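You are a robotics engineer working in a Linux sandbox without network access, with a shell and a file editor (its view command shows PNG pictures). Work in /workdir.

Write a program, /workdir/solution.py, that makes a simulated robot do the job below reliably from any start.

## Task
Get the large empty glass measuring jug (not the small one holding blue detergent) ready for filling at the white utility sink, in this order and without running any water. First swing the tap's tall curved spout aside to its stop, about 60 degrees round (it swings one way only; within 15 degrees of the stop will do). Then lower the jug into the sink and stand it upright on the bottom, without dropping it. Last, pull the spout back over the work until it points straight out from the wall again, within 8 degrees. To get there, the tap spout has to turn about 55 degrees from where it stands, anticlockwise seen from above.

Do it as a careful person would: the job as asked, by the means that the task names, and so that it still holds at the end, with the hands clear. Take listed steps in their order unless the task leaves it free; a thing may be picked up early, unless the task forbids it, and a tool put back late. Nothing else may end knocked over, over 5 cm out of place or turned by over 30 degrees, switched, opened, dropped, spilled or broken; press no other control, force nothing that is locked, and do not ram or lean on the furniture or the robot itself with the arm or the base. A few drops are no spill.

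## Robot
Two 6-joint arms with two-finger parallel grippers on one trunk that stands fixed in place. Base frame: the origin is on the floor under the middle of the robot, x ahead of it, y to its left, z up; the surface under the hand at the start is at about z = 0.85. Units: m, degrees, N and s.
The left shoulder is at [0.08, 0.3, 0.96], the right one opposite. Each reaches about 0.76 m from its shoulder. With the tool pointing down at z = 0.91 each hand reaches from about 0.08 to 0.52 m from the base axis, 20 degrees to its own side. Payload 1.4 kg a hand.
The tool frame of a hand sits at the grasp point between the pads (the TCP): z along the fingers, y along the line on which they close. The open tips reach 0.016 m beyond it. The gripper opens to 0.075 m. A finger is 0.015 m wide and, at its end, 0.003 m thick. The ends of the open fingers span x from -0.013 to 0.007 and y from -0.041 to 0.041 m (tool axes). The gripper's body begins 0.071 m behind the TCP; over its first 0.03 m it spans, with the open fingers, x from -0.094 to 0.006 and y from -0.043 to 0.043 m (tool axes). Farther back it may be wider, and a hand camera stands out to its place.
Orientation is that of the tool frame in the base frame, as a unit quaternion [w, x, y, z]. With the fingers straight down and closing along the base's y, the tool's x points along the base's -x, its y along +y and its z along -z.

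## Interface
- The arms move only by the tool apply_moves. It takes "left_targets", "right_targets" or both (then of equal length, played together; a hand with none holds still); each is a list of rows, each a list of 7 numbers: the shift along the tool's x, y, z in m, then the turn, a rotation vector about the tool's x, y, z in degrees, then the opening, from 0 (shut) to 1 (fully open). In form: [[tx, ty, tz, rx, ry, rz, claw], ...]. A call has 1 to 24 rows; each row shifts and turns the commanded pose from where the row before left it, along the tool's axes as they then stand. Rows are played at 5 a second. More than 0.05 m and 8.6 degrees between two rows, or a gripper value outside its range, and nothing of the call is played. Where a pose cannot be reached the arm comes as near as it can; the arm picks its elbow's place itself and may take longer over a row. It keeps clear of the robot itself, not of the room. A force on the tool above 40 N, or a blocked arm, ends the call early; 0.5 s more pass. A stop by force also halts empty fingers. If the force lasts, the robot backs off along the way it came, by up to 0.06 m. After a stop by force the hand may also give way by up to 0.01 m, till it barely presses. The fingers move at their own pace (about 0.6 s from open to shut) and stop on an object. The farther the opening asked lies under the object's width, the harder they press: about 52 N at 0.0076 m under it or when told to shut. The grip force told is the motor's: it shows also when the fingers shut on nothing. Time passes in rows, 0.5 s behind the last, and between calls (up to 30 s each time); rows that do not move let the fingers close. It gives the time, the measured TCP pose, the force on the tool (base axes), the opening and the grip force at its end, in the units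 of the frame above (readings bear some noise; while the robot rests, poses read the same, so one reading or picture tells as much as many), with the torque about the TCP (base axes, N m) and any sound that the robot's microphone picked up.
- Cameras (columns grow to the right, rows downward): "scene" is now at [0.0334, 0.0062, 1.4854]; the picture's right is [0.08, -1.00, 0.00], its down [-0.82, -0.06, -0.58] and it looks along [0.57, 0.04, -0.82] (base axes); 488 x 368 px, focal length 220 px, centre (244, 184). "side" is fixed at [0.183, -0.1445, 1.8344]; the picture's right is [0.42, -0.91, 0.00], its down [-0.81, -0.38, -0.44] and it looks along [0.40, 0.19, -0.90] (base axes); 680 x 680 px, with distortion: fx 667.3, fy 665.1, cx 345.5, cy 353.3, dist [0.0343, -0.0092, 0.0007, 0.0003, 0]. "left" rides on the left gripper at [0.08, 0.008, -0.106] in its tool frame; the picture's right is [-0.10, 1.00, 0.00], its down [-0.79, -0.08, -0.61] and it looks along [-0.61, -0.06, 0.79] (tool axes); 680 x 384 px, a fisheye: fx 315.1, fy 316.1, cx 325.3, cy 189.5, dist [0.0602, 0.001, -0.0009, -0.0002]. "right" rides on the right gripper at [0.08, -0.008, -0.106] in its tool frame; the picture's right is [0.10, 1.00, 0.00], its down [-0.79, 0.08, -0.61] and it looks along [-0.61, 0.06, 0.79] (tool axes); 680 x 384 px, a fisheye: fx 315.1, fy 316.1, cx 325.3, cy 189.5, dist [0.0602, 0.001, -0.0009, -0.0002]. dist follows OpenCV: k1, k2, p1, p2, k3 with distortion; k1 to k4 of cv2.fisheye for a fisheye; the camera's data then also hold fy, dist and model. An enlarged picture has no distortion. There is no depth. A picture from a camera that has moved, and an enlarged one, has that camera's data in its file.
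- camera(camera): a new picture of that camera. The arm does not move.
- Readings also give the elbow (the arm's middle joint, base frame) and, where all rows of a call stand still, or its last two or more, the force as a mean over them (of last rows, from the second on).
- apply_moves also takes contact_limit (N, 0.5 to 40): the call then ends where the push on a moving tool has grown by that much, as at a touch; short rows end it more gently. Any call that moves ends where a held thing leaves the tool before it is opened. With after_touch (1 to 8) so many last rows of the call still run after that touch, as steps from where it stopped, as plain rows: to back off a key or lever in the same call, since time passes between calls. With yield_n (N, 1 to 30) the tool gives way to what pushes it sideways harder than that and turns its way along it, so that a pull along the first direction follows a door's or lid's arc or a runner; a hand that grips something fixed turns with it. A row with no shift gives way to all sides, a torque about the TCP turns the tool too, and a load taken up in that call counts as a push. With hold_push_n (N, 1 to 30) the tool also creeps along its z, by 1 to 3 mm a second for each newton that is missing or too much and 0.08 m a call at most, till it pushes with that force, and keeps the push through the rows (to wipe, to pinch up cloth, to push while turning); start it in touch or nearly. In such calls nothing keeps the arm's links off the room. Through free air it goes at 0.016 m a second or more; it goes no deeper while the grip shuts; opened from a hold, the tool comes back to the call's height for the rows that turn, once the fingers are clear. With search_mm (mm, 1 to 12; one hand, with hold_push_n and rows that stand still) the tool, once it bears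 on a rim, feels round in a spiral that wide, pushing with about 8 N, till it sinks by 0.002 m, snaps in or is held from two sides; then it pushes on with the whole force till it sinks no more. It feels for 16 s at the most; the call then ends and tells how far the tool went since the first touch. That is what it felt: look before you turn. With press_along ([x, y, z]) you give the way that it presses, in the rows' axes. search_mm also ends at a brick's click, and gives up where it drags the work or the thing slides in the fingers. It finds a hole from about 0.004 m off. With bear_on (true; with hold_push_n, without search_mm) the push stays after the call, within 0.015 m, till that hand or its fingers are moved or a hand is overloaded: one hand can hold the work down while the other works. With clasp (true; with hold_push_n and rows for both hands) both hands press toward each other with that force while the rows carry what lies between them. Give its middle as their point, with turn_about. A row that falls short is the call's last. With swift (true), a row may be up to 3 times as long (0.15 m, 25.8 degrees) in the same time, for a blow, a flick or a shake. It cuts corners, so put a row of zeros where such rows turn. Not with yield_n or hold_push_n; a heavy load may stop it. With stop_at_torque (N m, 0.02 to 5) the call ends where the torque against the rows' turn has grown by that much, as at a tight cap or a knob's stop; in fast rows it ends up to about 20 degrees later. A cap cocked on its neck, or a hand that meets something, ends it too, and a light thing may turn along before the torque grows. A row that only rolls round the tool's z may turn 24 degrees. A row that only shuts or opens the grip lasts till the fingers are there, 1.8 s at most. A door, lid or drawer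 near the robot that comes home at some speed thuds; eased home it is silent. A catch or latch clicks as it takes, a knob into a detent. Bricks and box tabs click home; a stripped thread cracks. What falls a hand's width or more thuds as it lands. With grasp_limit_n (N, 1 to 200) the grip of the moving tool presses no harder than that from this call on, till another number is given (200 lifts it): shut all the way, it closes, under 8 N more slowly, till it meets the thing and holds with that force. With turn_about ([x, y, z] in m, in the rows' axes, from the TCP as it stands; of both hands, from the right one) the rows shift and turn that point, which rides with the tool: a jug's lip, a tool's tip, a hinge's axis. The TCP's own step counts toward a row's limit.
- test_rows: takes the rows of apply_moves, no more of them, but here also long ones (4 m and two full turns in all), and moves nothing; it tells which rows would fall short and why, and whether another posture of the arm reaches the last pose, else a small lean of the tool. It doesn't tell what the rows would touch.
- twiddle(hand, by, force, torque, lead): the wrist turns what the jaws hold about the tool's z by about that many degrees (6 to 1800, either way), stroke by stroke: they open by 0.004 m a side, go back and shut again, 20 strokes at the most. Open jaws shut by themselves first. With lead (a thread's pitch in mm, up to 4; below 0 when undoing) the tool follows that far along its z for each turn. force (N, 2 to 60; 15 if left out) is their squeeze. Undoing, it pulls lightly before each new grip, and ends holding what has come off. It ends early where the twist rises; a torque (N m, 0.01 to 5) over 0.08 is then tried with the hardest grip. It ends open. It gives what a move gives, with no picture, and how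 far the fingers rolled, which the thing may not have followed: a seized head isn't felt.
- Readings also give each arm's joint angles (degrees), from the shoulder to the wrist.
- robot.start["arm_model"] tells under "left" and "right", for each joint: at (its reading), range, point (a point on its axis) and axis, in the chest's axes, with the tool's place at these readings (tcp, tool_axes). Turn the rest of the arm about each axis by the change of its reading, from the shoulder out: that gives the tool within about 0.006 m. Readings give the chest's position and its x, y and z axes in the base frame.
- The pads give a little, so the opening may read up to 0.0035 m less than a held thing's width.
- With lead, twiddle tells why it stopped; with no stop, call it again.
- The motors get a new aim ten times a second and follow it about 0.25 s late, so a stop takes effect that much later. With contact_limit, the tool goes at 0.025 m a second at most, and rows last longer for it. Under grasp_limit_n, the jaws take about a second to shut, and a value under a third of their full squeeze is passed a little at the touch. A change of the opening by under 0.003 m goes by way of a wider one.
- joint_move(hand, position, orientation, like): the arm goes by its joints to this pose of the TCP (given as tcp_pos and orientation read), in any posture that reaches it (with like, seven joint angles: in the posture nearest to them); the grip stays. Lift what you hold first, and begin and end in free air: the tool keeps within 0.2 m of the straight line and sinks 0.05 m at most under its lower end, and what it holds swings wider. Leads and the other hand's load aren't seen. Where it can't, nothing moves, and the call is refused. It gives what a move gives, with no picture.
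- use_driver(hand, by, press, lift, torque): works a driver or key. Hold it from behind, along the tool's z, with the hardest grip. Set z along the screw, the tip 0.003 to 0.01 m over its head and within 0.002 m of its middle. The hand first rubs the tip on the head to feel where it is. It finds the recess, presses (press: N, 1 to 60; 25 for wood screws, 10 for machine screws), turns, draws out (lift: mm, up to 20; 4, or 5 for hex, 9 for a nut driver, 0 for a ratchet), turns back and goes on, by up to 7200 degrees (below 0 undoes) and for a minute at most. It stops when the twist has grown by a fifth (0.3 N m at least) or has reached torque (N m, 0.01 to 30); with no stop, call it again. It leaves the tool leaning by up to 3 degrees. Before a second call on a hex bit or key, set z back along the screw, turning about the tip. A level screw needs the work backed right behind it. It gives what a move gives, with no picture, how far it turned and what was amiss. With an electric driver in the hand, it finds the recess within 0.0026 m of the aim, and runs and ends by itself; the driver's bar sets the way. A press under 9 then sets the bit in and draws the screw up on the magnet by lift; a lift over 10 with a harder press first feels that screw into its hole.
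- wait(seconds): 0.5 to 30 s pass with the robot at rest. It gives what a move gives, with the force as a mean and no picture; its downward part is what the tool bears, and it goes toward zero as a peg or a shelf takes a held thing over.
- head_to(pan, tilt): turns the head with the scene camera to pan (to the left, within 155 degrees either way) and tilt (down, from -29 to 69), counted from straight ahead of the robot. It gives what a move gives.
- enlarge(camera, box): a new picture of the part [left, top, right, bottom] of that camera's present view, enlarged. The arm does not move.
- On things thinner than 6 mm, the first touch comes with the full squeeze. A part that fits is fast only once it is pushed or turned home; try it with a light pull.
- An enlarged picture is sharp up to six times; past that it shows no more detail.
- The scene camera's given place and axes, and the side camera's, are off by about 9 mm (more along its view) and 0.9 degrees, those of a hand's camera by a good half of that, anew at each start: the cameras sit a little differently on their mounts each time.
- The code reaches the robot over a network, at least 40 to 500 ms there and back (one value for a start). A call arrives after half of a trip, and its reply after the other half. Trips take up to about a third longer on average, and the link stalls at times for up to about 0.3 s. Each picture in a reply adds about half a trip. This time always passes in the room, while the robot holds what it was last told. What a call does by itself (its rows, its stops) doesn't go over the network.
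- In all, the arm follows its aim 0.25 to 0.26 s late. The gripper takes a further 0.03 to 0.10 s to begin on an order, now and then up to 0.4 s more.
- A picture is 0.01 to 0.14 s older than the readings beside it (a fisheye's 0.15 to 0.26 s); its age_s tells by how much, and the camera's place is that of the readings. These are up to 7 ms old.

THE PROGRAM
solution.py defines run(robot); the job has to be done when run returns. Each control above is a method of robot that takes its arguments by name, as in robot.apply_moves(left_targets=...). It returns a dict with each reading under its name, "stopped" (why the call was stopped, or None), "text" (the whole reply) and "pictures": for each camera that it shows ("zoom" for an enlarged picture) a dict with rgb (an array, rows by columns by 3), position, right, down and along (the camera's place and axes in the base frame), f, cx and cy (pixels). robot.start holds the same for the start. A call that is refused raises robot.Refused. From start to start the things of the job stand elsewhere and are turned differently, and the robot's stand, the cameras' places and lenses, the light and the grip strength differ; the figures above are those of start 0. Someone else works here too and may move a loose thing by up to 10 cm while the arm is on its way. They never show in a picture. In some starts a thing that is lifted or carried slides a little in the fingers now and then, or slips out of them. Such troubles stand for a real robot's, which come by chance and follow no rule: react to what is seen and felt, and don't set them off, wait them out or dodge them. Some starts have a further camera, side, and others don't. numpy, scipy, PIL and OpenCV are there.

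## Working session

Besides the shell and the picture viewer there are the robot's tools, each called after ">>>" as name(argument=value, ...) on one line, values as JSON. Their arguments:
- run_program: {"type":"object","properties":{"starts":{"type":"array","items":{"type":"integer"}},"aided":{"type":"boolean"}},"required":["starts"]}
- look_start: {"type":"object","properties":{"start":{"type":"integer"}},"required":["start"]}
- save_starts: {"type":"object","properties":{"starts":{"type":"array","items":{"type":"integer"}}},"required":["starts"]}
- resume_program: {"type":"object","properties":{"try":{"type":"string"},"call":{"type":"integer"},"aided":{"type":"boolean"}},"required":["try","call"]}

Start 0 reads:
time_s: 0.0
left_tcp_pos: [0.3971, 0.2998, 0.8862]
left_orientation: [0.0, 0.005, 1.0, 0.004]
left_contact_force: [-0.1, -0.1, -0.6]
left_ft_torque: [0.0, 0.0, -0.04]
left_width: 0.0752
left_grasp_force: 0.1
left_joint angles: [0.3, 26.6, 0.0, 93.1, 60.2, 90.5, -0.3]
left_elbow: [0.1968, 0.2999, 1.1971]
right_tcp_pos: [0.3796, -0.4094, 0.8858]
right_orientation: [0.004, 0.004, 1.0, 0.002]
right_contact_force: [0.2, -0.4, 0.2]
right_ft_torque: [0.0, -0.02, -0.01]
right_width: 0.0751
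right_grasp_force: 0.1
right_joint angles: [-17.0, 25.9, 0.0, 94.2, 59.4, 89.7, -16.4]
right_elbow: [0.1905, -0.3399, 1.1995]
chest position: [-0.0, -0.0, 0.9598]
chest axes: [[1.0, 0.0, 0.0], [0.0, 1.0, 0.0], [0.0, 0.0, 1.0]]
head pan, tilt: [4.5, 54.9]
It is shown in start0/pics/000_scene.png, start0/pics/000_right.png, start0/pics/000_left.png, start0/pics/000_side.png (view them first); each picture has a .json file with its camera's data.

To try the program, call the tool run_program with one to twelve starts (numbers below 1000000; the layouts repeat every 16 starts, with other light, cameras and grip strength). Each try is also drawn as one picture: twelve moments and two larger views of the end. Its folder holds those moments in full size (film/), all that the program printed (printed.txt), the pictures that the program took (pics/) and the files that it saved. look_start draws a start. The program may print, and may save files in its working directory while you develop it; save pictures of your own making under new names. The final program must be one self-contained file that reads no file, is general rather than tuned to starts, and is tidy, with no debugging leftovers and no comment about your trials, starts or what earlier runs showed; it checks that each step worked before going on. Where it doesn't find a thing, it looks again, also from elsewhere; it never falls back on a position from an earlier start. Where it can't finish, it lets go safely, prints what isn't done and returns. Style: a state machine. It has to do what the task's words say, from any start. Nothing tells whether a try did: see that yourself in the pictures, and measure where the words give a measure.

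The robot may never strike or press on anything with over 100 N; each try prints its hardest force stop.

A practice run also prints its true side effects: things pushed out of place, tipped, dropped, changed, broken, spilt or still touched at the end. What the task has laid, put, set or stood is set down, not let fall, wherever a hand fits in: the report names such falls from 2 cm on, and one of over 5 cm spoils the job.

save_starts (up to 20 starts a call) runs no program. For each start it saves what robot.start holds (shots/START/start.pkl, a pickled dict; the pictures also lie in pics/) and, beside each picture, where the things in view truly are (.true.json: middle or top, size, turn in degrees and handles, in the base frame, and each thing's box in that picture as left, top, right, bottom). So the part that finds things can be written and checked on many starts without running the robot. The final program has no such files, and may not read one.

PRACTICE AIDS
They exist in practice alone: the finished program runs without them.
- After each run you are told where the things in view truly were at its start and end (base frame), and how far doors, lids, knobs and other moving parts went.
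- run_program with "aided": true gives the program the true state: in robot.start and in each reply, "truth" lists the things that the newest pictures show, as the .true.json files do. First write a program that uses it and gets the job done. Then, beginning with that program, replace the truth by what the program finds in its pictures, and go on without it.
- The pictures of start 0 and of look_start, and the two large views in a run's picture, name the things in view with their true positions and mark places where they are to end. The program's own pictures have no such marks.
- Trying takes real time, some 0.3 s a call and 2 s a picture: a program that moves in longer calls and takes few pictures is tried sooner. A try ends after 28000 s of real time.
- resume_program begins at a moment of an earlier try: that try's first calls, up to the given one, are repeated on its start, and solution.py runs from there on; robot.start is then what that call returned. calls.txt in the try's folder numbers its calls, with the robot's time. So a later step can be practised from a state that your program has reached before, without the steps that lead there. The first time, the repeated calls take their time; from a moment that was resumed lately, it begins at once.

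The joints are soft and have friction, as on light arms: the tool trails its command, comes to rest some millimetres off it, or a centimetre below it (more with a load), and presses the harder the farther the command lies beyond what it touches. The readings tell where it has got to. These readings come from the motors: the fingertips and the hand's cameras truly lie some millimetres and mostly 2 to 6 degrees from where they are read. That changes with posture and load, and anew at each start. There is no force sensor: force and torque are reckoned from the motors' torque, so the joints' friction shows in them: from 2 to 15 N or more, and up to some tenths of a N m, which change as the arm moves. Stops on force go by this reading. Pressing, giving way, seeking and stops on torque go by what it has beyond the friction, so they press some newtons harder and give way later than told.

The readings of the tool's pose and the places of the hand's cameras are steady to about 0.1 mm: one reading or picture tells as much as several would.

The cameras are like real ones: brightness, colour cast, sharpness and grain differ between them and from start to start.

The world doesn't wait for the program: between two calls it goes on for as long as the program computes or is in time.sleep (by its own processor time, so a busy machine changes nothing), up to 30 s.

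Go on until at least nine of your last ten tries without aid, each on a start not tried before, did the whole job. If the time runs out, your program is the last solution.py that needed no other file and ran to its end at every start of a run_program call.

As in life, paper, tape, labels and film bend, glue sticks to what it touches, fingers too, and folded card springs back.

```bash
cd /workdir; ls -laR . | head -60; for f in start0/pics/*.json; do echo $f; cat $f; echo; done; nproc; free -g; python3 -V
```

```text
.:
total 16
drwxr-xr-x  4 agent agent 4096 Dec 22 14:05 .
drwxr-xr-x 22 root  root  4096 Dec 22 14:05 ..
drwxr-xr-x  2 agent agent 4096 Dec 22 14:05 pics
drwxr-xr-x  3 agent agent 4096 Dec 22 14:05 start0

./pics:
total 8
drwxr-xr-x 2 agent agent 4096 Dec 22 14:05 .
drwxr-xr-x 4 agent agent 4096 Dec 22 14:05 ..

./start0:
total 12
drwxr-xr-x 3 agent agent 4096 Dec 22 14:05 .
drwxr-xr-x 4 agent agent 4096 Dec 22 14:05 ..
drwxr-xr-x 2 agent agent 4096 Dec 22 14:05 pics

./start0/pics:
total 1452
drwxr-xr-x 2 agent agent   4096 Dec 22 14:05 .
drwxr-xr-x 3 agent agent   4096 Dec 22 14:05 ..
-rw-r--r-- 1 agent agent    275 Jan  1  1970 000_left.json
-rw-r--r-- 1 agent agent 302475 Jan  1  1970 000_left.png
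-rw-r--r-- 1 agent agent    275 Jan  1  1970 000_right.json
-rw-r--r-- 1 agent agent 329396 Jan  1  1970 000_right.png
-rw-r--r-- 1 agent agent    197 Jan  1  1970 000_scene.json
-rw-r--r-- 1 agent agent 260346 Jan  1  1970 000_scene.png
-rw-r--r-- 1 agent agent    276 Jan  1  1970 000_side.json
-rw-r--r-- 1 agent agent 564620 Jan  1  1970 000_side.png
start0/pics/000_left.json
{"position": [0.3182, 0.3077, 0.9919], "right": [0.1079, 0.9941, 0.0082], "down": [0.7845, -0.0902, 0.6135], "along": [0.6107, -0.0597, -0.7896], "f": 315.1, "cx": 325.3, "cy": 189.5, "fy": 316.1, "dist": [0.0602, 0.001, -0.0009, -0.0002], "model": "fisheye", "age_s": 0.251}
start0/pics/000_right.json
{"position": [0.2992, -0.4168, 0.9911], "right": [-0.0878, 0.9961, 0.0015], "down": [0.7805, 0.0679, 0.6215], "along": [0.6189, 0.0558, -0.7835], "f": 315.1, "cx": 325.3, "cy": 189.5, "fy": 316.1, "dist": [0.0602, 0.001, -0.0009, -0.0002], "model": "fisheye", "age_s": 0.251}
start0/pics/000_scene.json
{"position": [0.0334, 0.0062, 1.4854], "right": [0.0778, -0.997, 0.0], "down": [-0.8153, -0.0636, -0.5756], "along": [0.5738, 0.0448, -0.8178], "f": 220.4, "cx": 244.0, "cy": 184.0, "age_s": 0.019}
start0/pics/000_side.json
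{"position": [0.183, -0.1445, 1.8344], "right": [0.4207, -0.9072, 0.0], "down": [-0.8131, -0.3771, -0.4434], "along": [0.4022, 0.1865, -0.8963], "f": 667.3, "cx": 345.5, "cy": 353.3, "fy": 665.1, "dist": [0.0343, -0.0092, 0.0007, 0.0003, 0], "model": "radial", "age_s": 0.048}
2
               total        used        free      shared  buff/cache   available
Mem:               3           0           3           0           0           3
Swap:              0           0           0
Python 3.13.15
```

View /workdir/start0/pics/000_scene.png

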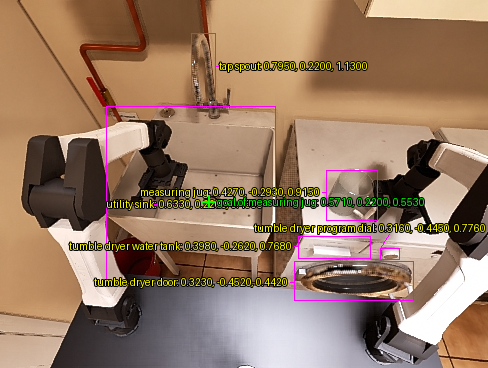

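View /workdir/start0/pics/000_side.png

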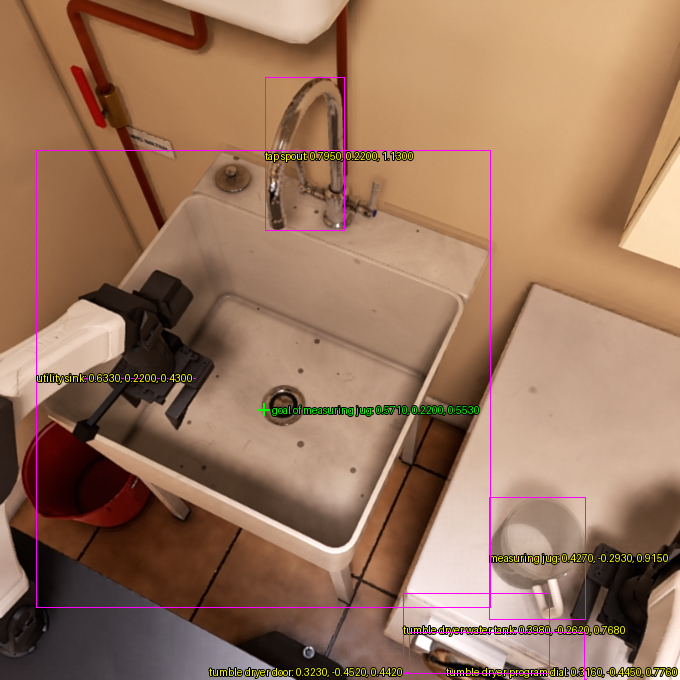

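View /workdir/start0/pics/000_left.png

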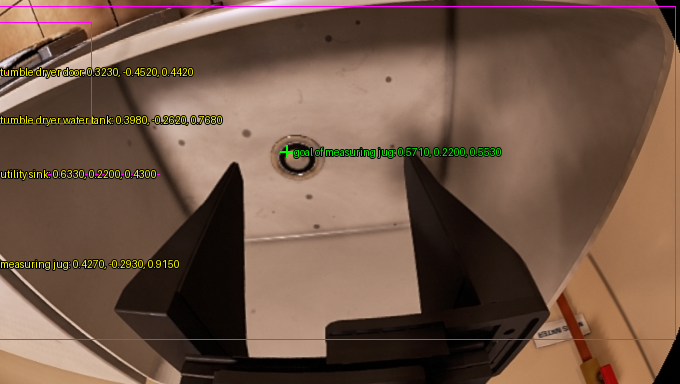

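View /workdir/start0/pics/000_right.png

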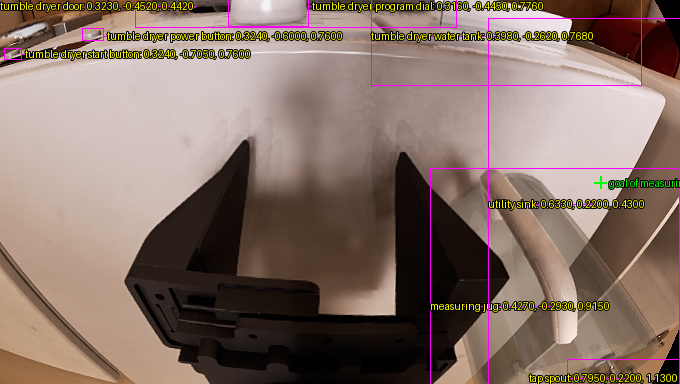

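>>> save_starts(starts=[0,1,2,3,4,5,6,7,8,9,10,11,12,13,14,15])

```text
shots/0: start.pkl, pics/000_scene.true.json, pics/000_right.true.json, pics/000_left.true.json, pics/000_side.true.json
shots/1: start.pkl, pics/000_scene.true.json, pics/000_right.true.json, pics/000_left.true.json, pics/000_side.true.json
shots/2: start.pkl, pics/000_scene.true.json, pics/000_right.true.json, pics/000_left.true.json, pics/000_side.true.json
shots/3: start.pkl, pics/000_scene.true.json, pics/000_right.true.json, pics/000_left.true.json, pics/000_side.true.json
shots/4: start.pkl, pics/000_scene.true.json, pics/000_right.true.json, pics/000_left.true.json, pics/000_side.true.json
shots/5: start.pkl, pics/000_scene.true.json, pics/000_right.true.json, pics/000_left.true.json, pics/000_side.true.json
shots/6: start.pkl, pics/000_scene.true.json, pics/000_right.true.json, pics/000_left.true.json, pics/000_side.true.json
shots/7: start.pkl, pics/000_scene.true.json, pics/000_right.true.json, pics/000_left.true.json, pics/000_side.true.json
shots/8: start.pkl, pics/000_scene.true.json, pics/000_right.true.json, pics/000_left.true.json, pics/000_side.true.json
shots/9: start.pkl, pics/000_scene.true.json, pics/000_right.true.json, pics/000_left.true.json, pics/000_side.true.json
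shots/10: start.pkl, pics/000_scene.true.json, pics/000_right.true.json, pics/000_left.true.json, pics/000_side.true.json
shots/11: start.pkl, pics/000_scene.true.json, pics/000_right.true.json, pics/000_left.true.json, pics/000_side.true.json
shots/12: start.pkl, pics/000_scene.true.json, pics/000_right.true.json, pics/000_left.true.json, pics/000_side.true.json
shots/13: start.pkl, pics/000_scene.true.json, pics/000_right.true.json, pics/000_left.true.json, pics/000_side.true.json
shots/14: start.pkl, pics/000_scene.true.json, pics/000_right.true.json, pics/000_left.true.json, pics/000_side.true.json
shots/15: start.pkl, pics/000_scene.true.json, pics/000_right.true.json, pics/000_left.true.json, pics/000_side.true.json
```

```bash
cd /workdir; ls -R shots/0; cat shots/0/pics/000_scene.true.json; echo; python3 -c "
import pickle, numpy as np
d=pickle.load(open('shots/0/start.pkl','rb'))
def show(k,v,i=0):
    if isinstance(v,dict):
        print(' '*i+str(k)+':')
        for a,b in v.items(): show(a,b,i+2)
    elif isinstance(v,np.ndarray) and v.size>20: print(' '*i+str(k),v.shape,v.dtype)
    else: print(' '*i+str(k),repr(v))
show('s',d)
"
```

```text
shots/0:
pics
start.pkl

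shots/0/pics:
000_left.json
000_left.png
000_left.true.json
000_right.json
000_right.png
000_right.true.json
000_scene.json
000_scene.png
000_scene.true.json
000_side.json
000_side.png
000_side.true.json
{"time_s": 0.0, "things": [{"name": "tap spout", "centre": [0.795, 0.22, 1.13], "handles": [[0.683, 0.22, 1.093]], "moves": "turns", "axis": [0.0, 0.0, 1.0], "pivot": [0.873, 0.22, 0.95], "now": 0.0, "shut_open": [0.0, 60.0], "box": [191, 33, 215, 101]}, {"name": "measuring jug", "centre": [0.427, -0.293, 0.915], "size": [0.144, 0.1, 0.13], "yaw": -146.0, "tilt": 0, "foot_top_z": [0.85, 0.98], "handles": [[0.375, -0.329, 0.921]], "box": [326, 170, 377, 220]}, {"name": "utility sink", "centre": [0.633, 0.22, 0.43], "size": [0.56, 0.613, 0.86], "yaw": -90.0, "tilt": 0, "foot_top_z": [0.0, 0.86], "box": [106, 106, 275, 283]}, {"name": "tumble dryer program dial", "centre": [0.316, -0.445, 0.776], "handles": [[0.314, -0.445, 0.776]], "moves": "turns", "axis": [1.0, 0.0, 0.0], "pivot": [0.326, -0.445, 0.776], "now": -0.0, "shut_open": [0.0, 315.0], "box": [380, 248, 399, 259]}, {"name": "tumble dryer water tank", "centre": [0.398, -0.262, 0.768], "handles": [[0.302, -0.26, 0.751]], "moves": "slides", "axis": [-1.0, 0.0, 0.0], "now": 0.0, "shut_open": [0.0, 0.2], "box": [298, 236, 370, 258]}, {"name": "tumble dryer power button", "centre": [0.324, -0.6, 0.76], "handles": [[0.322, -0.6, 0.76]], "moves": "slides", "axis": [1.0, 0.0, 0.0], "now": -0.0, "shut_open": [0.0, 0.002]}, {"name": "tumble dryer start button", "centre": [0.324, -0.705, 0.76], "handles": [[0.322, -0.705, 0.76]], "moves": "slides", "axis": [1.0, 0.0, 0.0], "now": -0.0, "shut_open": [0.0, 0.002]}, {"name": "tumble dryer door", "centre": [0.323, -0.452, 0.442], "handles": [[0.248, -0.657, 0.442]], "moves": "turns",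 "axis": [0.0, 0.0, -1.0], "pivot": [0.314, -0.214, 0.442], "now": 0.0, "shut_open": [0.0, 130.0], "box": [294, 261, 413, 300]}]}
s:
  stopped None
  text 'time_s: 0.0\nleft_tcp_pos: [0.3971, 0.2998, 0.8862]\nleft_orientation: [0.0, 0.005, 1.0, 0.004]\nleft_contact_force: [-0.1, -0.1, -0.6]\nleft_ft_torque: [0.0, 0.0, -0.04]\nleft_width: 0.0752\nleft_grasp_force: 0.1\nleft_joint angles: [0.3, 26.6, 0.0, 93.1, 60.2, 90.5, -0.3]\nleft_elbow: [0.1968, 0.2999, 1.1971]\nright_tcp_pos: [0.3796, -0.4094, 0.8858]\nright_orientation: [0.004, 0.004, 1.0, 0.002]\nright_contact_force: [0.2, -0.4, 0.2]\nright_ft_torque: [0.0, -0.02, -0.01]\nright_width: 0.0751\nright_grasp_force: 0.1\nright_joint angles: [-17.0, 25.9, 0.0, 94.2, 59.4, 89.7, -16.4]\nright_elbow: [0.1905, -0.3399, 1.1995]\nchest position: [-0.0, -0.0, 0.9598]\nchest axes: [[1.0, 0.0, 0.0], [0.0, 1.0, 0.0], [0.0, 0.0, 1.0]]\nhead pan, tilt: [4.5, 54.9]'
  time_s 0.0
  left_tcp_pos [0.3971, 0.2998, 0.8862]
  left_orientation [0.0, 0.005, 1.0, 0.004]
  left_contact_force [-0.1, -0.1, -0.6]
  left_ft_torque [0.0, 0.0, -0.04]
  left_width 0.0752
  left_grasp_force 0.1
  left_joint angles [0.3, 26.6, 0.0, 93.1, 60.2, 90.5, -0.3]
  left_elbow [0.1968, 0.2999, 1.1971]
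  right_tcp_pos [0.3796, -0.4094, 0.8858]
  right_orientation [0.004, 0.004, 1.0, 0.002]
  right_contact_force [0.2, -0.4, 0.2]
  right_ft_torque [0.0, -0.02, -0.01]
  right_width 0.0751
  right_grasp_force 0.1
  right_joint angles [-17.0, 25.9, 0.0, 94.2, 59.4, 89.7, -16.4]
  right_elbow [0.1905, -0.3399, 1.1995]
  chest position [-0.0, -0.0, 0.9598]
  chest axes [[1.0, 0.0, 0.0], [0.0, 1.0, 0.0], [0.0, 0.0, 1.0]]
  head pan, tilt [4.5, 54.9]
  pictures:
    scene:
      position array([0.0334, 0.0062, 1.4854])
      right array([ 0.0778, -0.997 ,  0.    ])
      down array([-0.8153, -0.0636, -0.5756])
      along array([ 0.5738,  0.0448, -0.8178])
      f 220.4
      cx 244.0
      cy 184.0
      age_s 0.019
      rgb (368, 488, 3) uint8
    right:
      position array([ 0.2992, -0.4168,  0.9911])
      right array([-0.0878,  0.9961,  0.0015])
      down array([0.7805, 0.0679, 0.6215])
      along array([ 0.6189,  0.0558, -0.7835])
      f 315.1
      cx 325.3
      cy 189.5
      fy 316.1
      dist array([ 0.0602,  0.001 , -0.0009, -0.0002])
      model 'fisheye'
      age_s 0.251
      rgb (384, 680, 3) uint8
    left:
      position array([0.3182, 0.3077, 0.9919])
      right array([0.1079, 0.9941, 0.0082])
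      down array([ 0.7845, -0.0902,  0.6135])
      along array([ 0.6107, -0.0597, -0.7896])
      f 315.1
      cx 325.3
      cy 189.5
      fy 316.1
      dist array([ 0.0602,  0.001 , -0.0009, -0.0002])
      model 'fisheye'
      age_s 0.251
      rgb (384, 680, 3) uint8
    side:
      position array([ 0.183 , -0.1445,  1.8344])
      right array([ 0.4207, -0.9072,  0.    ])
      down array([-0.8131, -0.3771, -0.4434])
      along array([ 0.4022,  0.1865, -0.8963])
      f 667.3
      cx 345.5
      cy 353.3
      fy 665.1
      dist array([ 0.0343, -0.0092,  0.0007,  0.0003,  0.    ])
      model 'radial'
      age_s 0.048
      rgb (680, 680, 3) uint8
  arm_model:
    left:
      at [0.31, 26.64, 0.0, 93.1, 60.23, 90.46, -0.3]
      range [[-148.0, 173.0], [-88.0, 118.0], [0.0, 0.0], [2.0, 175.0], [-88.0, 88.0], [2.0, 178.0], [-118.0, 118.0]]
      point [[0.06, 0.3, -0.0409], [0.08, 0.2999, 0.0], [0.08, 0.2999, 0.0], [0.1984, 0.2992, 0.236], [0.4408, 0.2979, 0.1665], [0.4804, 0.2977, 0.0926], [0.4409, 0.2982, 0.0572]]
      axis [[0.0, 0.0, -1.0], [0.0054, 1.0, 0.0], [0.0, 0.0, 0.0], [0.0054, 1.0, 0.0], [0.0054, 1.0, 0.0], [1.0, -0.0054, 0.0006], [-0.0006, -0.008, 1.0]]
      slides [False, False, False, False, False, False, False]
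      tcp [0.397, 0.2997, -0.0738]
      tool_axes [[-0.9999, 0.0106, -0.0005], [0.0106, 0.9999, 0.008], [0.0006, 0.008, -1.0]]
    right:
      at [-16.96, 25.94, 0.0, 94.16, 59.42, 89.68, -16.42]
      range [[-148.0, 173.0], [-88.0, 118.0], [0.0, 0.0], [2.0, 175.0], [-88.0, 88.0], [2.0, 178.0], [-118.0, 118.0]]
      point [[0.06, -0.3, -0.0409], [0.0791, -0.3058, 0.0], [0.0791, -0.3058, 0.0], [0.1896, -0.3395, 0.2374], [0.4211, -0.4101, 0.1664], [0.4595, -0.4219, 0.0927], [0.422, -0.4102, 0.0571]]
      axis [[0.0, 0.0, 1.0], [0.2918, 0.9565, 0.0], [0.0, 0.0, 0.0], [0.2918, 0.9565, 0.0], [0.2918, 0.9565, 0.0], [-0.9565, 0.2918, -0.0082], [0.0095, 0.0029, -1.0]]
      slides [False, False, False, False, False, False, False]
      tcp [0.3793, -0.4094, -0.0743]
      tool_axes [[-0.9999, 0.0095, -0.0095], [0.0095, 1.0, 0.003], [0.0095, 0.0029, -1.0]]
```

```bash
cd /workdir; python3 -c "
import pickle, json, numpy as np
for s in range(16):
    d=pickle.load(open(f'shots/{s}/start.pkl','rb'))
    T={}
    for c in d['pictures']:
        for t in json.load(open(f'shots/{s}/pics/000_{c}.true.json'))['things']: T[t['name']]=t
    print('---',s,list(d['pictures']),d['left_tcp_pos'],d['right_tcp_pos'],d['head pan, tilt'],d['chest position'])
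    for n,t in T.items():
        if 'dryer' in n and 'dial' not in n: continue
        print('   ',n,{k:v for k,v in t.items() if k not in('name','box','moves','tilt')})
"
python3 -c "
import pickle, cv2, numpy as np
ims=[pickle.load(open(f'/workdir/shots/{s}/start.pkl','rb'))['pictures']['scene']['rgb'] for s in range(16)]
m=np.vstack([np.hstack(ims[i*4:i*4+4]) for i in range(4)])
cv2.imwrite('/workdir/m_scene.png',m[:,:,::-1])
ims=[cv2.resize(pickle.load(open(f'/workdir/shots/{s}/start.pkl','rb'))['pictures']['side']['rgb'],(480,480)) for s in range(16)]
m=np.vstack([np.hstack(ims[i*4:i*4+4]) for i in range(4)])
cv2.imwrite('/workdir/m_side.png',m[:,:,::-1])
"
```

```text
--- 0 ['scene', 'right', 'left', 'side'] [0.3971, 0.2998, 0.8862] [0.3796, -0.4094, 0.8858] [4.5, 54.9] [-0.0, -0.0, 0.9598]
    tap spout {'centre': [0.795, 0.22, 1.13], 'handles': [[0.683, 0.22, 1.093]], 'axis': [0.0, 0.0, 1.0], 'pivot': [0.873, 0.22, 0.95], 'now': 0.0, 'shut_open': [0.0, 60.0]}
    measuring jug {'centre': [0.427, -0.293, 0.915], 'size': [0.144, 0.1, 0.13], 'yaw': -146.0, 'foot_top_z': [0.85, 0.98], 'handles': [[0.375, -0.329, 0.921]]}
    utility sink {'centre': [0.633, 0.22, 0.43], 'size': [0.56, 0.613, 0.86], 'yaw': -90.0, 'foot_top_z': [0.0, 0.86]}
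    tumble dryer program dial {'centre': [0.316, -0.445, 0.776], 'handles': [[0.314, -0.445, 0.776]], 'axis': [1.0, 0.0, 0.0], 'pivot': [0.326, -0.445, 0.776], 'now': -0.0, 'shut_open': [0.0, 315.0]}
--- 1 ['scene', 'right', 'left', 'side'] [0.3995, 0.3006, 0.8853] [0.3976, -0.2993, 0.8844] [7.5, 50.1] [-0.0002, -0.0001, 0.96]
    tap spout {'centre': [0.795, 0.22, 1.13], 'handles': [[0.683, 0.22, 1.093]], 'axis': [0.0, 0.0, 1.0], 'pivot': [0.873, 0.22, 0.95], 'now': 0.0, 'shut_open': [0.0, 60.0]}
    measuring jug {'centre': [0.576, -0.315, 0.915], 'size': [0.144, 0.1, 0.13], 'yaw': -23.0, 'foot_top_z': [0.85, 0.98], 'handles': [[0.634, -0.339, 0.921]]}
    utility sink {'centre': [0.633, 0.22, 0.43], 'size': [0.56, 0.613, 0.86], 'yaw': -90.0, 'foot_top_z': [0.0, 0.86]}
    tumble dryer program dial {'centre': [0.316, -0.445, 0.776], 'handles': [[0.314, -0.445, 0.776]], 'axis': [1.0, 0.0, 0.0], 'pivot': [0.326, -0.445, 0.776], 'now': -0.0, 'shut_open': [0.0, 315.0]}
--- 2 ['scene', 'right', 'left', 'side'] [0.3968, 0.3008, 0.8859] [0.3074, -0.302, 0.8845] [7.4, 42.0] [-0.0, -0.0002, 0.9599]
    tap spout {'centre': [0.795, 0.27, 1.13], 'handles': [[0.683, 0.27, 1.093]], 'axis': [0.0, 0.0, 1.0], 'pivot': [0.873, 0.27, 0.95], 'now': 0.0, 'shut_open': [0.0, 60.0]}
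    measuring jug {'centre': [0.49, -0.209, 0.915], 'size': [0.144, 0.1, 0.13], 'yaw': 100.0, 'foot_top_z': [0.85, 0.98], 'handles': [[0.479, -0.147, 0.921]]}
    utility sink {'centre': [0.633, 0.27, 0.43], 'size': [0.56, 0.613, 0.86], 'yaw': -90.0, 'foot_top_z': [0.0, 0.86]}
    tumble dryer program dial {'centre': [0.316, -0.395, 0.776], 'handles': [[0.314, -0.395, 0.776]], 'axis': [1.0, 0.0, 0.0], 'pivot': [0.326, -0.395, 0.776], 'now': -0.0, 'shut_open': [0.0, 315.0]}
--- 3 ['scene', 'right', 'left', 'side'] [0.3995, 0.3005, 0.8852] [0.3972, -0.2994, 0.8842] [15.4, 50.1] [-0.0, 0.0, 0.9599]
    tap spout {'centre': [0.795, 0.27, 1.13], 'handles': [[0.683, 0.27, 1.093]], 'axis': [0.0, 0.0, 1.0], 'pivot': [0.873, 0.27, 0.95], 'now': 0.0, 'shut_open': [0.0, 60.0]}
    measuring jug {'centre': [0.674, -0.21, 0.915], 'size': [0.144, 0.1, 0.13], 'yaw': -13.0, 'foot_top_z': [0.85, 0.98], 'handles': [[0.736, -0.224, 0.921]]}
    utility sink {'centre': [0.633, 0.27, 0.43], 'size': [0.56, 0.613, 0.86], 'yaw': -90.0, 'foot_top_z': [0.0, 0.86]}
    tumble dryer program dial {'centre': [0.316, -0.395, 0.776], 'handles': [[0.314, -0.395, 0.776]], 'axis': [1.0, 0.0, 0.0], 'pivot': [0.326, -0.395, 0.776], 'now': -0.0, 'shut_open': [0.0, 315.0]}
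--- 4 ['scene', 'right', 'left', 'side'] [0.3975, 0.3002, 0.8856] [0.3972, -0.3024, 0.8844] [10.0, 48.7] [-0.0002, -0.0001, 0.96]
    tap spout {'centre': [0.795, 0.17, 1.13], 'handles': [[0.683, 0.17, 1.093]], 'axis': [0.0, 0.0, 1.0], 'pivot': [0.873, 0.17, 0.95], 'now': 0.0, 'shut_open': [0.0, 60.0]}
    measuring jug {'centre': [0.669, -0.387, 0.915], 'size': [0.144, 0.1, 0.13], 'yaw': 6.0, 'foot_top_z': [0.85, 0.98], 'handles': [[0.732, -0.38, 0.921]]}
    utility sink {'centre': [0.633, 0.17, 0.43], 'size': [0.56, 0.613, 0.86], 'yaw': -90.0, 'foot_top_z': [0.0, 0.86]}
    tumble dryer program dial {'centre': [0.316, -0.495, 0.776], 'handles': [[0.314, -0.495, 0.776]], 'axis': [1.0, 0.0, 0.0], 'pivot': [0.326, -0.495, 0.776], 'now': -0.0, 'shut_open': [0.0, 315.0]}
--- 5 ['scene', 'right', 'left', 'side'] [0.3955, 0.2988, 0.8884] [0.4976, -0.3002, 0.8775] [7.8, 43.6] [-0.0001, 0.0, 0.9601]
    tap spout {'centre': [0.795, 0.22, 1.13], 'handles': [[0.683, 0.22, 1.093]], 'axis': [0.0, 0.0, 1.0], 'pivot': [0.873, 0.22, 0.95], 'now': 0.0, 'shut_open': [0.0, 60.0]}
    measuring jug {'centre': [0.429, -0.212, 0.915], 'size': [0.144, 0.1, 0.13], 'yaw': 125.0, 'foot_top_z': [0.85, 0.98], 'handles': [[0.392, -0.16, 0.921]]}
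    utility sink {'centre': [0.633, 0.22, 0.43], 'size': [0.56, 0.613, 0.86], 'yaw': -90.0, 'foot_top_z': [0.0, 0.86]}
    tumble dryer program dial {'centre': [0.316, -0.445, 0.776], 'handles': [[0.314, -0.445, 0.776]], 'axis': [1.0, 0.0, 0.0], 'pivot': [0.326, -0.445, 0.776], 'now': -0.0, 'shut_open': [0.0, 315.0]}
--- 6 ['scene', 'right', 'left', 'side'] [0.3981, 0.3012, 0.8849] [0.3941, -0.3007, 0.8844] [8.5, 49.8] [-0.0, -0.0, 0.96]
    tap spout {'centre': [0.795, 0.17, 1.13], 'handles': [[0.683, 0.17, 1.093]], 'axis': [0.0, 0.0, 1.0], 'pivot': [0.873, 0.17, 0.95], 'now': 0.0, 'shut_open': [0.0, 60.0]}
    measuring jug {'centre': [0.65, -0.333, 0.915], 'size': [0.144, 0.1, 0.13], 'yaw': 73.0, 'foot_top_z': [0.85, 0.98], 'handles': [[0.668, -0.273, 0.921]]}
    utility sink {'centre': [0.633, 0.17, 0.43], 'size': [0.56, 0.613, 0.86], 'yaw': -90.0, 'foot_top_z': [0.0, 0.86]}
    tumble dryer program dial {'centre': [0.316, -0.495, 0.776], 'handles': [[0.314, -0.495, 0.776]], 'axis': [1.0, 0.0, 0.0], 'pivot': [0.326, -0.495, 0.776], 'now': -0.0, 'shut_open': [0.0, 315.0]}
--- 7 ['scene', 'right', 'left', 'side'] [0.3967, 0.3013, 0.8853] [0.3064, -0.3006, 0.8846] [3.6, 49.4] [0.0002, 0.0001, 0.96]
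    tap spout {'centre': [0.795, 0.22, 1.13], 'handles': [[0.683, 0.22, 1.093]], 'axis': [0.0, 0.0, 1.0], 'pivot': [0.873, 0.22, 0.95], 'now': 0.0, 'shut_open': [0.0, 60.0]}
    measuring jug {'centre': [0.493, -0.327, 0.915], 'size': [0.144, 0.1, 0.13], 'yaw': 74.0, 'foot_top_z': [0.85, 0.98], 'handles': [[0.511, -0.266, 0.921]]}
    utility sink {'centre': [0.633, 0.22, 0.43], 'size': [0.56, 0.613, 0.86], 'yaw': -90.0, 'foot_top_z': [0.0, 0.86]}
    tumble dryer program dial {'centre': [0.316, -0.445, 0.776], 'handles': [[0.314, -0.445, 0.776]], 'axis': [1.0, 0.0, 0.0], 'pivot': [0.326, -0.445, 0.776], 'now': -0.0, 'shut_open': [0.0, 315.0]}
--- 8 ['scene', 'right', 'left', 'side'] [0.3978, 0.2997, 0.8846] [0.3059, -0.2998, 0.8845] [-0.4, 46.0] [0.0001, -0.0001, 0.9599]
    tap spout {'centre': [0.795, 0.17, 1.13], 'handles': [[0.683, 0.17, 1.093]], 'axis': [0.0, 0.0, 1.0], 'pivot': [0.873, 0.17, 0.95], 'now': 0.0, 'shut_open': [0.0, 60.0]}
    measuring jug {'centre': [0.511, -0.365, 0.915], 'size': [0.144, 0.1, 0.13], 'yaw': 135.0, 'foot_top_z': [0.85, 0.98], 'handles': [[0.466, -0.32, 0.921]]}
    utility sink {'centre': [0.633, 0.17, 0.43], 'size': [0.56, 0.613, 0.86], 'yaw': -90.0, 'foot_top_z': [0.0, 0.86]}
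    tumble dryer program dial {'centre': [0.316, -0.495, 0.776], 'handles': [[0.314, -0.495, 0.776]], 'axis': [1.0, 0.0, 0.0], 'pivot': [0.326, -0.495, 0.776], 'now': -0.0, 'shut_open': [0.0, 315.0]}
--- 9 ['scene', 'right', 'left', 'side'] [0.3933, 0.3008, 0.8879] [0.3977, -0.3001, 0.8847] [2.4, 45.5] [-0.0001, -0.0001, 0.96]
    tap spout {'centre': [0.795, 0.17, 1.13], 'handles': [[0.683, 0.17, 1.093]], 'axis': [0.0, 0.0, 1.0], 'pivot': [0.873, 0.17, 0.95], 'now': 0.0, 'shut_open': [0.0, 60.0]}
    measuring jug {'centre': [0.557, -0.361, 0.915], 'size': [0.144, 0.1, 0.13], 'yaw': -113.0, 'foot_top_z': [0.85, 0.98], 'handles': [[0.532, -0.419, 0.921]]}
    utility sink {'centre': [0.633, 0.17, 0.43], 'size': [0.56, 0.613, 0.86], 'yaw': -90.0, 'foot_top_z': [0.0, 0.86]}
    tumble dryer program dial {'centre': [0.316, -0.495, 0.776], 'handles': [[0.314, -0.495, 0.776]], 'axis': [1.0, 0.0, 0.0], 'pivot': [0.326, -0.495, 0.776], 'now': -0.0, 'shut_open': [0.0, 315.0]}
--- 10 ['scene', 'right', 'left', 'side'] [0.3982, 0.3008, 0.8858] [0.3076, -0.3003, 0.8846] [-0.4, 44.4] [0.0, -0.0, 0.96]
    tap spout {'centre': [0.795, 0.17, 1.13], 'handles': [[0.683, 0.17, 1.093]], 'axis': [0.0, 0.0, 1.0], 'pivot': [0.873, 0.17, 0.95], 'now': 0.0, 'shut_open': [0.0, 60.0]}
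    measuring jug {'centre': [0.483, -0.343, 0.915], 'size': [0.144, 0.1, 0.13], 'yaw': 159.0, 'foot_top_z': [0.85, 0.98], 'handles': [[0.424, -0.321, 0.921]]}
    utility sink {'centre': [0.633, 0.17, 0.43], 'size': [0.56, 0.613, 0.86], 'yaw': -90.0, 'foot_top_z': [0.0, 0.86]}
    tumble dryer program dial {'centre': [0.316, -0.495, 0.776], 'handles': [[0.314, -0.495, 0.776]], 'axis': [1.0, 0.0, 0.0], 'pivot': [0.326, -0.495, 0.776], 'now': -0.0, 'shut_open': [0.0, 315.0]}
--- 11 ['scene', 'right', 'left', 'side'] [0.3983, 0.3017, 0.885] [0.3958, -0.2981, 0.8842] [3.4, 46.3] [-0.0001, 0.0, 0.9599]
    tap spout {'centre': [0.795, 0.17, 1.13], 'handles': [[0.683, 0.17, 1.093]], 'axis': [0.0, 0.0, 1.0], 'pivot': [0.873, 0.17, 0.95], 'now': 0.0, 'shut_open': [0.0, 60.0]}
    measuring jug {'centre': [0.578, -0.35, 0.915], 'size': [0.144, 0.1, 0.13], 'yaw': -108.0, 'foot_top_z': [0.85, 0.98], 'handles': [[0.558, -0.41, 0.921]]}
    utility sink {'centre': [0.633, 0.17, 0.43], 'size': [0.56, 0.613, 0.86], 'yaw': -90.0, 'foot_top_z': [0.0, 0.86]}
    tumble dryer program dial {'centre': [0.316, -0.495, 0.776], 'handles': [[0.314, -0.495, 0.776]], 'axis': [1.0, 0.0, 0.0], 'pivot': [0.326, -0.495, 0.776], 'now': -0.0, 'shut_open': [0.0, 315.0]}
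--- 12 ['scene', 'right', 'left', 'side'] [0.3977, 0.3026, 0.8856] [0.3069, -0.302, 0.8845] [-3.4, 50.2] [0.0001, -0.0001, 0.9602]
    tap spout {'centre': [0.795, 0.17, 1.13], 'handles': [[0.683, 0.17, 1.093]], 'axis': [0.0, 0.0, 1.0], 'pivot': [0.873, 0.17, 0.95], 'now': 0.0, 'shut_open': [0.0, 60.0]}
    measuring jug {'centre': [0.535, -0.316, 0.915], 'size': [0.144, 0.1, 0.13], 'yaw': -95.0, 'foot_top_z': [0.85, 0.98], 'handles': [[0.53, -0.379, 0.921]]}
    utility sink {'centre': [0.633, 0.17, 0.43], 'size': [0.56, 0.613, 0.86], 'yaw': -90.0, 'foot_top_z': [0.0, 0.86]}
    tumble dryer program dial {'centre': [0.316, -0.495, 0.776], 'handles': [[0.314, -0.495, 0.776]], 'axis': [1.0, 0.0, 0.0], 'pivot': [0.326, -0.495, 0.776], 'now': -0.0, 'shut_open': [0.0, 315.0]}
--- 13 ['scene', 'right', 'left', 'side'] [0.3964, 0.3009, 0.8849] [0.3034, -0.2974, 0.8842] [-4.4, 42.8] [0.0, -0.0002, 0.96]
    tap spout {'centre': [0.795, 0.12, 1.13], 'handles': [[0.683, 0.12, 1.093]], 'axis': [0.0, 0.0, 1.0], 'pivot': [0.873, 0.12, 0.95], 'now': 0.0, 'shut_open': [0.0, 60.0]}
    measuring jug {'centre': [0.506, -0.323, 0.915], 'size': [0.144, 0.1, 0.13], 'yaw': -136.0, 'foot_top_z': [0.85, 0.98], 'handles': [[0.461, -0.367, 0.921]]}
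    utility sink {'centre': [0.633, 0.12, 0.43], 'size': [0.56, 0.613, 0.86], 'yaw': -90.0, 'foot_top_z': [0.0, 0.86]}
    tumble dryer program dial {'centre': [0.316, -0.545, 0.776], 'handles': [[0.314, -0.545, 0.776]], 'axis': [1.0, 0.0, 0.0], 'pivot': [0.326, -0.545, 0.776], 'now': -0.0, 'shut_open': [0.0, 315.0]}
--- 14 ['scene', 'right', 'left', 'side'] [0.3974, 0.303, 0.8848] [0.394, -0.2992, 0.8842] [9.8, 45.3] [0.0001, -0.0001, 0.9598]
    tap spout {'centre': [0.795, 0.22, 1.13], 'handles': [[0.683, 0.22, 1.093]], 'axis': [0.0, 0.0, 1.0], 'pivot': [0.873, 0.22, 0.95], 'now': 0.0, 'shut_open': [0.0, 60.0]}
    measuring jug {'centre': [0.588, -0.277, 0.915], 'size': [0.144, 0.1, 0.13], 'yaw': 125.0, 'foot_top_z': [0.85, 0.98], 'handles': [[0.551, -0.225, 0.921]]}
    utility sink {'centre': [0.633, 0.22, 0.43], 'size': [0.56, 0.613, 0.86], 'yaw': -90.0, 'foot_top_z': [0.0, 0.86]}
    tumble dryer program dial {'centre': [0.316, -0.445, 0.776], 'handles': [[0.314, -0.445, 0.776]], 'axis': [1.0, 0.0, 0.0], 'pivot': [0.326, -0.445, 0.776], 'now': -0.0, 'shut_open': [0.0, 315.0]}
--- 15 ['scene', 'right', 'left', 'side'] [0.3978, 0.2973, 0.8856] [0.3084, -0.2988, 0.885] [3.5, 52.8] [-0.0001, 0.0001, 0.9601]
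    tap spout {'centre': [0.795, 0.17, 1.13], 'handles': [[0.683, 0.17, 1.093]], 'axis': [0.0, 0.0, 1.0], 'pivot': [0.873, 0.17, 0.95], 'now': 0.0, 'shut_open': [0.0, 60.0]}
    measuring jug {'centre': [0.539, -0.272, 0.915], 'size': [0.144, 0.1, 0.13], 'yaw': -163.0, 'foot_top_z': [0.85, 0.98], 'handles': [[0.479, -0.291, 0.921]]}
    utility sink {'centre': [0.633, 0.17, 0.43], 'size': [0.56, 0.613, 0.86], 'yaw': -90.0, 'foot_top_z': [0.0, 0.86]}
    tumble dryer program dial {'centre': [0.316, -0.495, 0.776], 'handles': [[0.314, -0.495, 0.776]], 'axis': [1.0, 0.0, 0.0], 'pivot': [0.326, -0.495, 0.776], 'now': -0.0, 'shut_open': [0.0, 315.0]}
```

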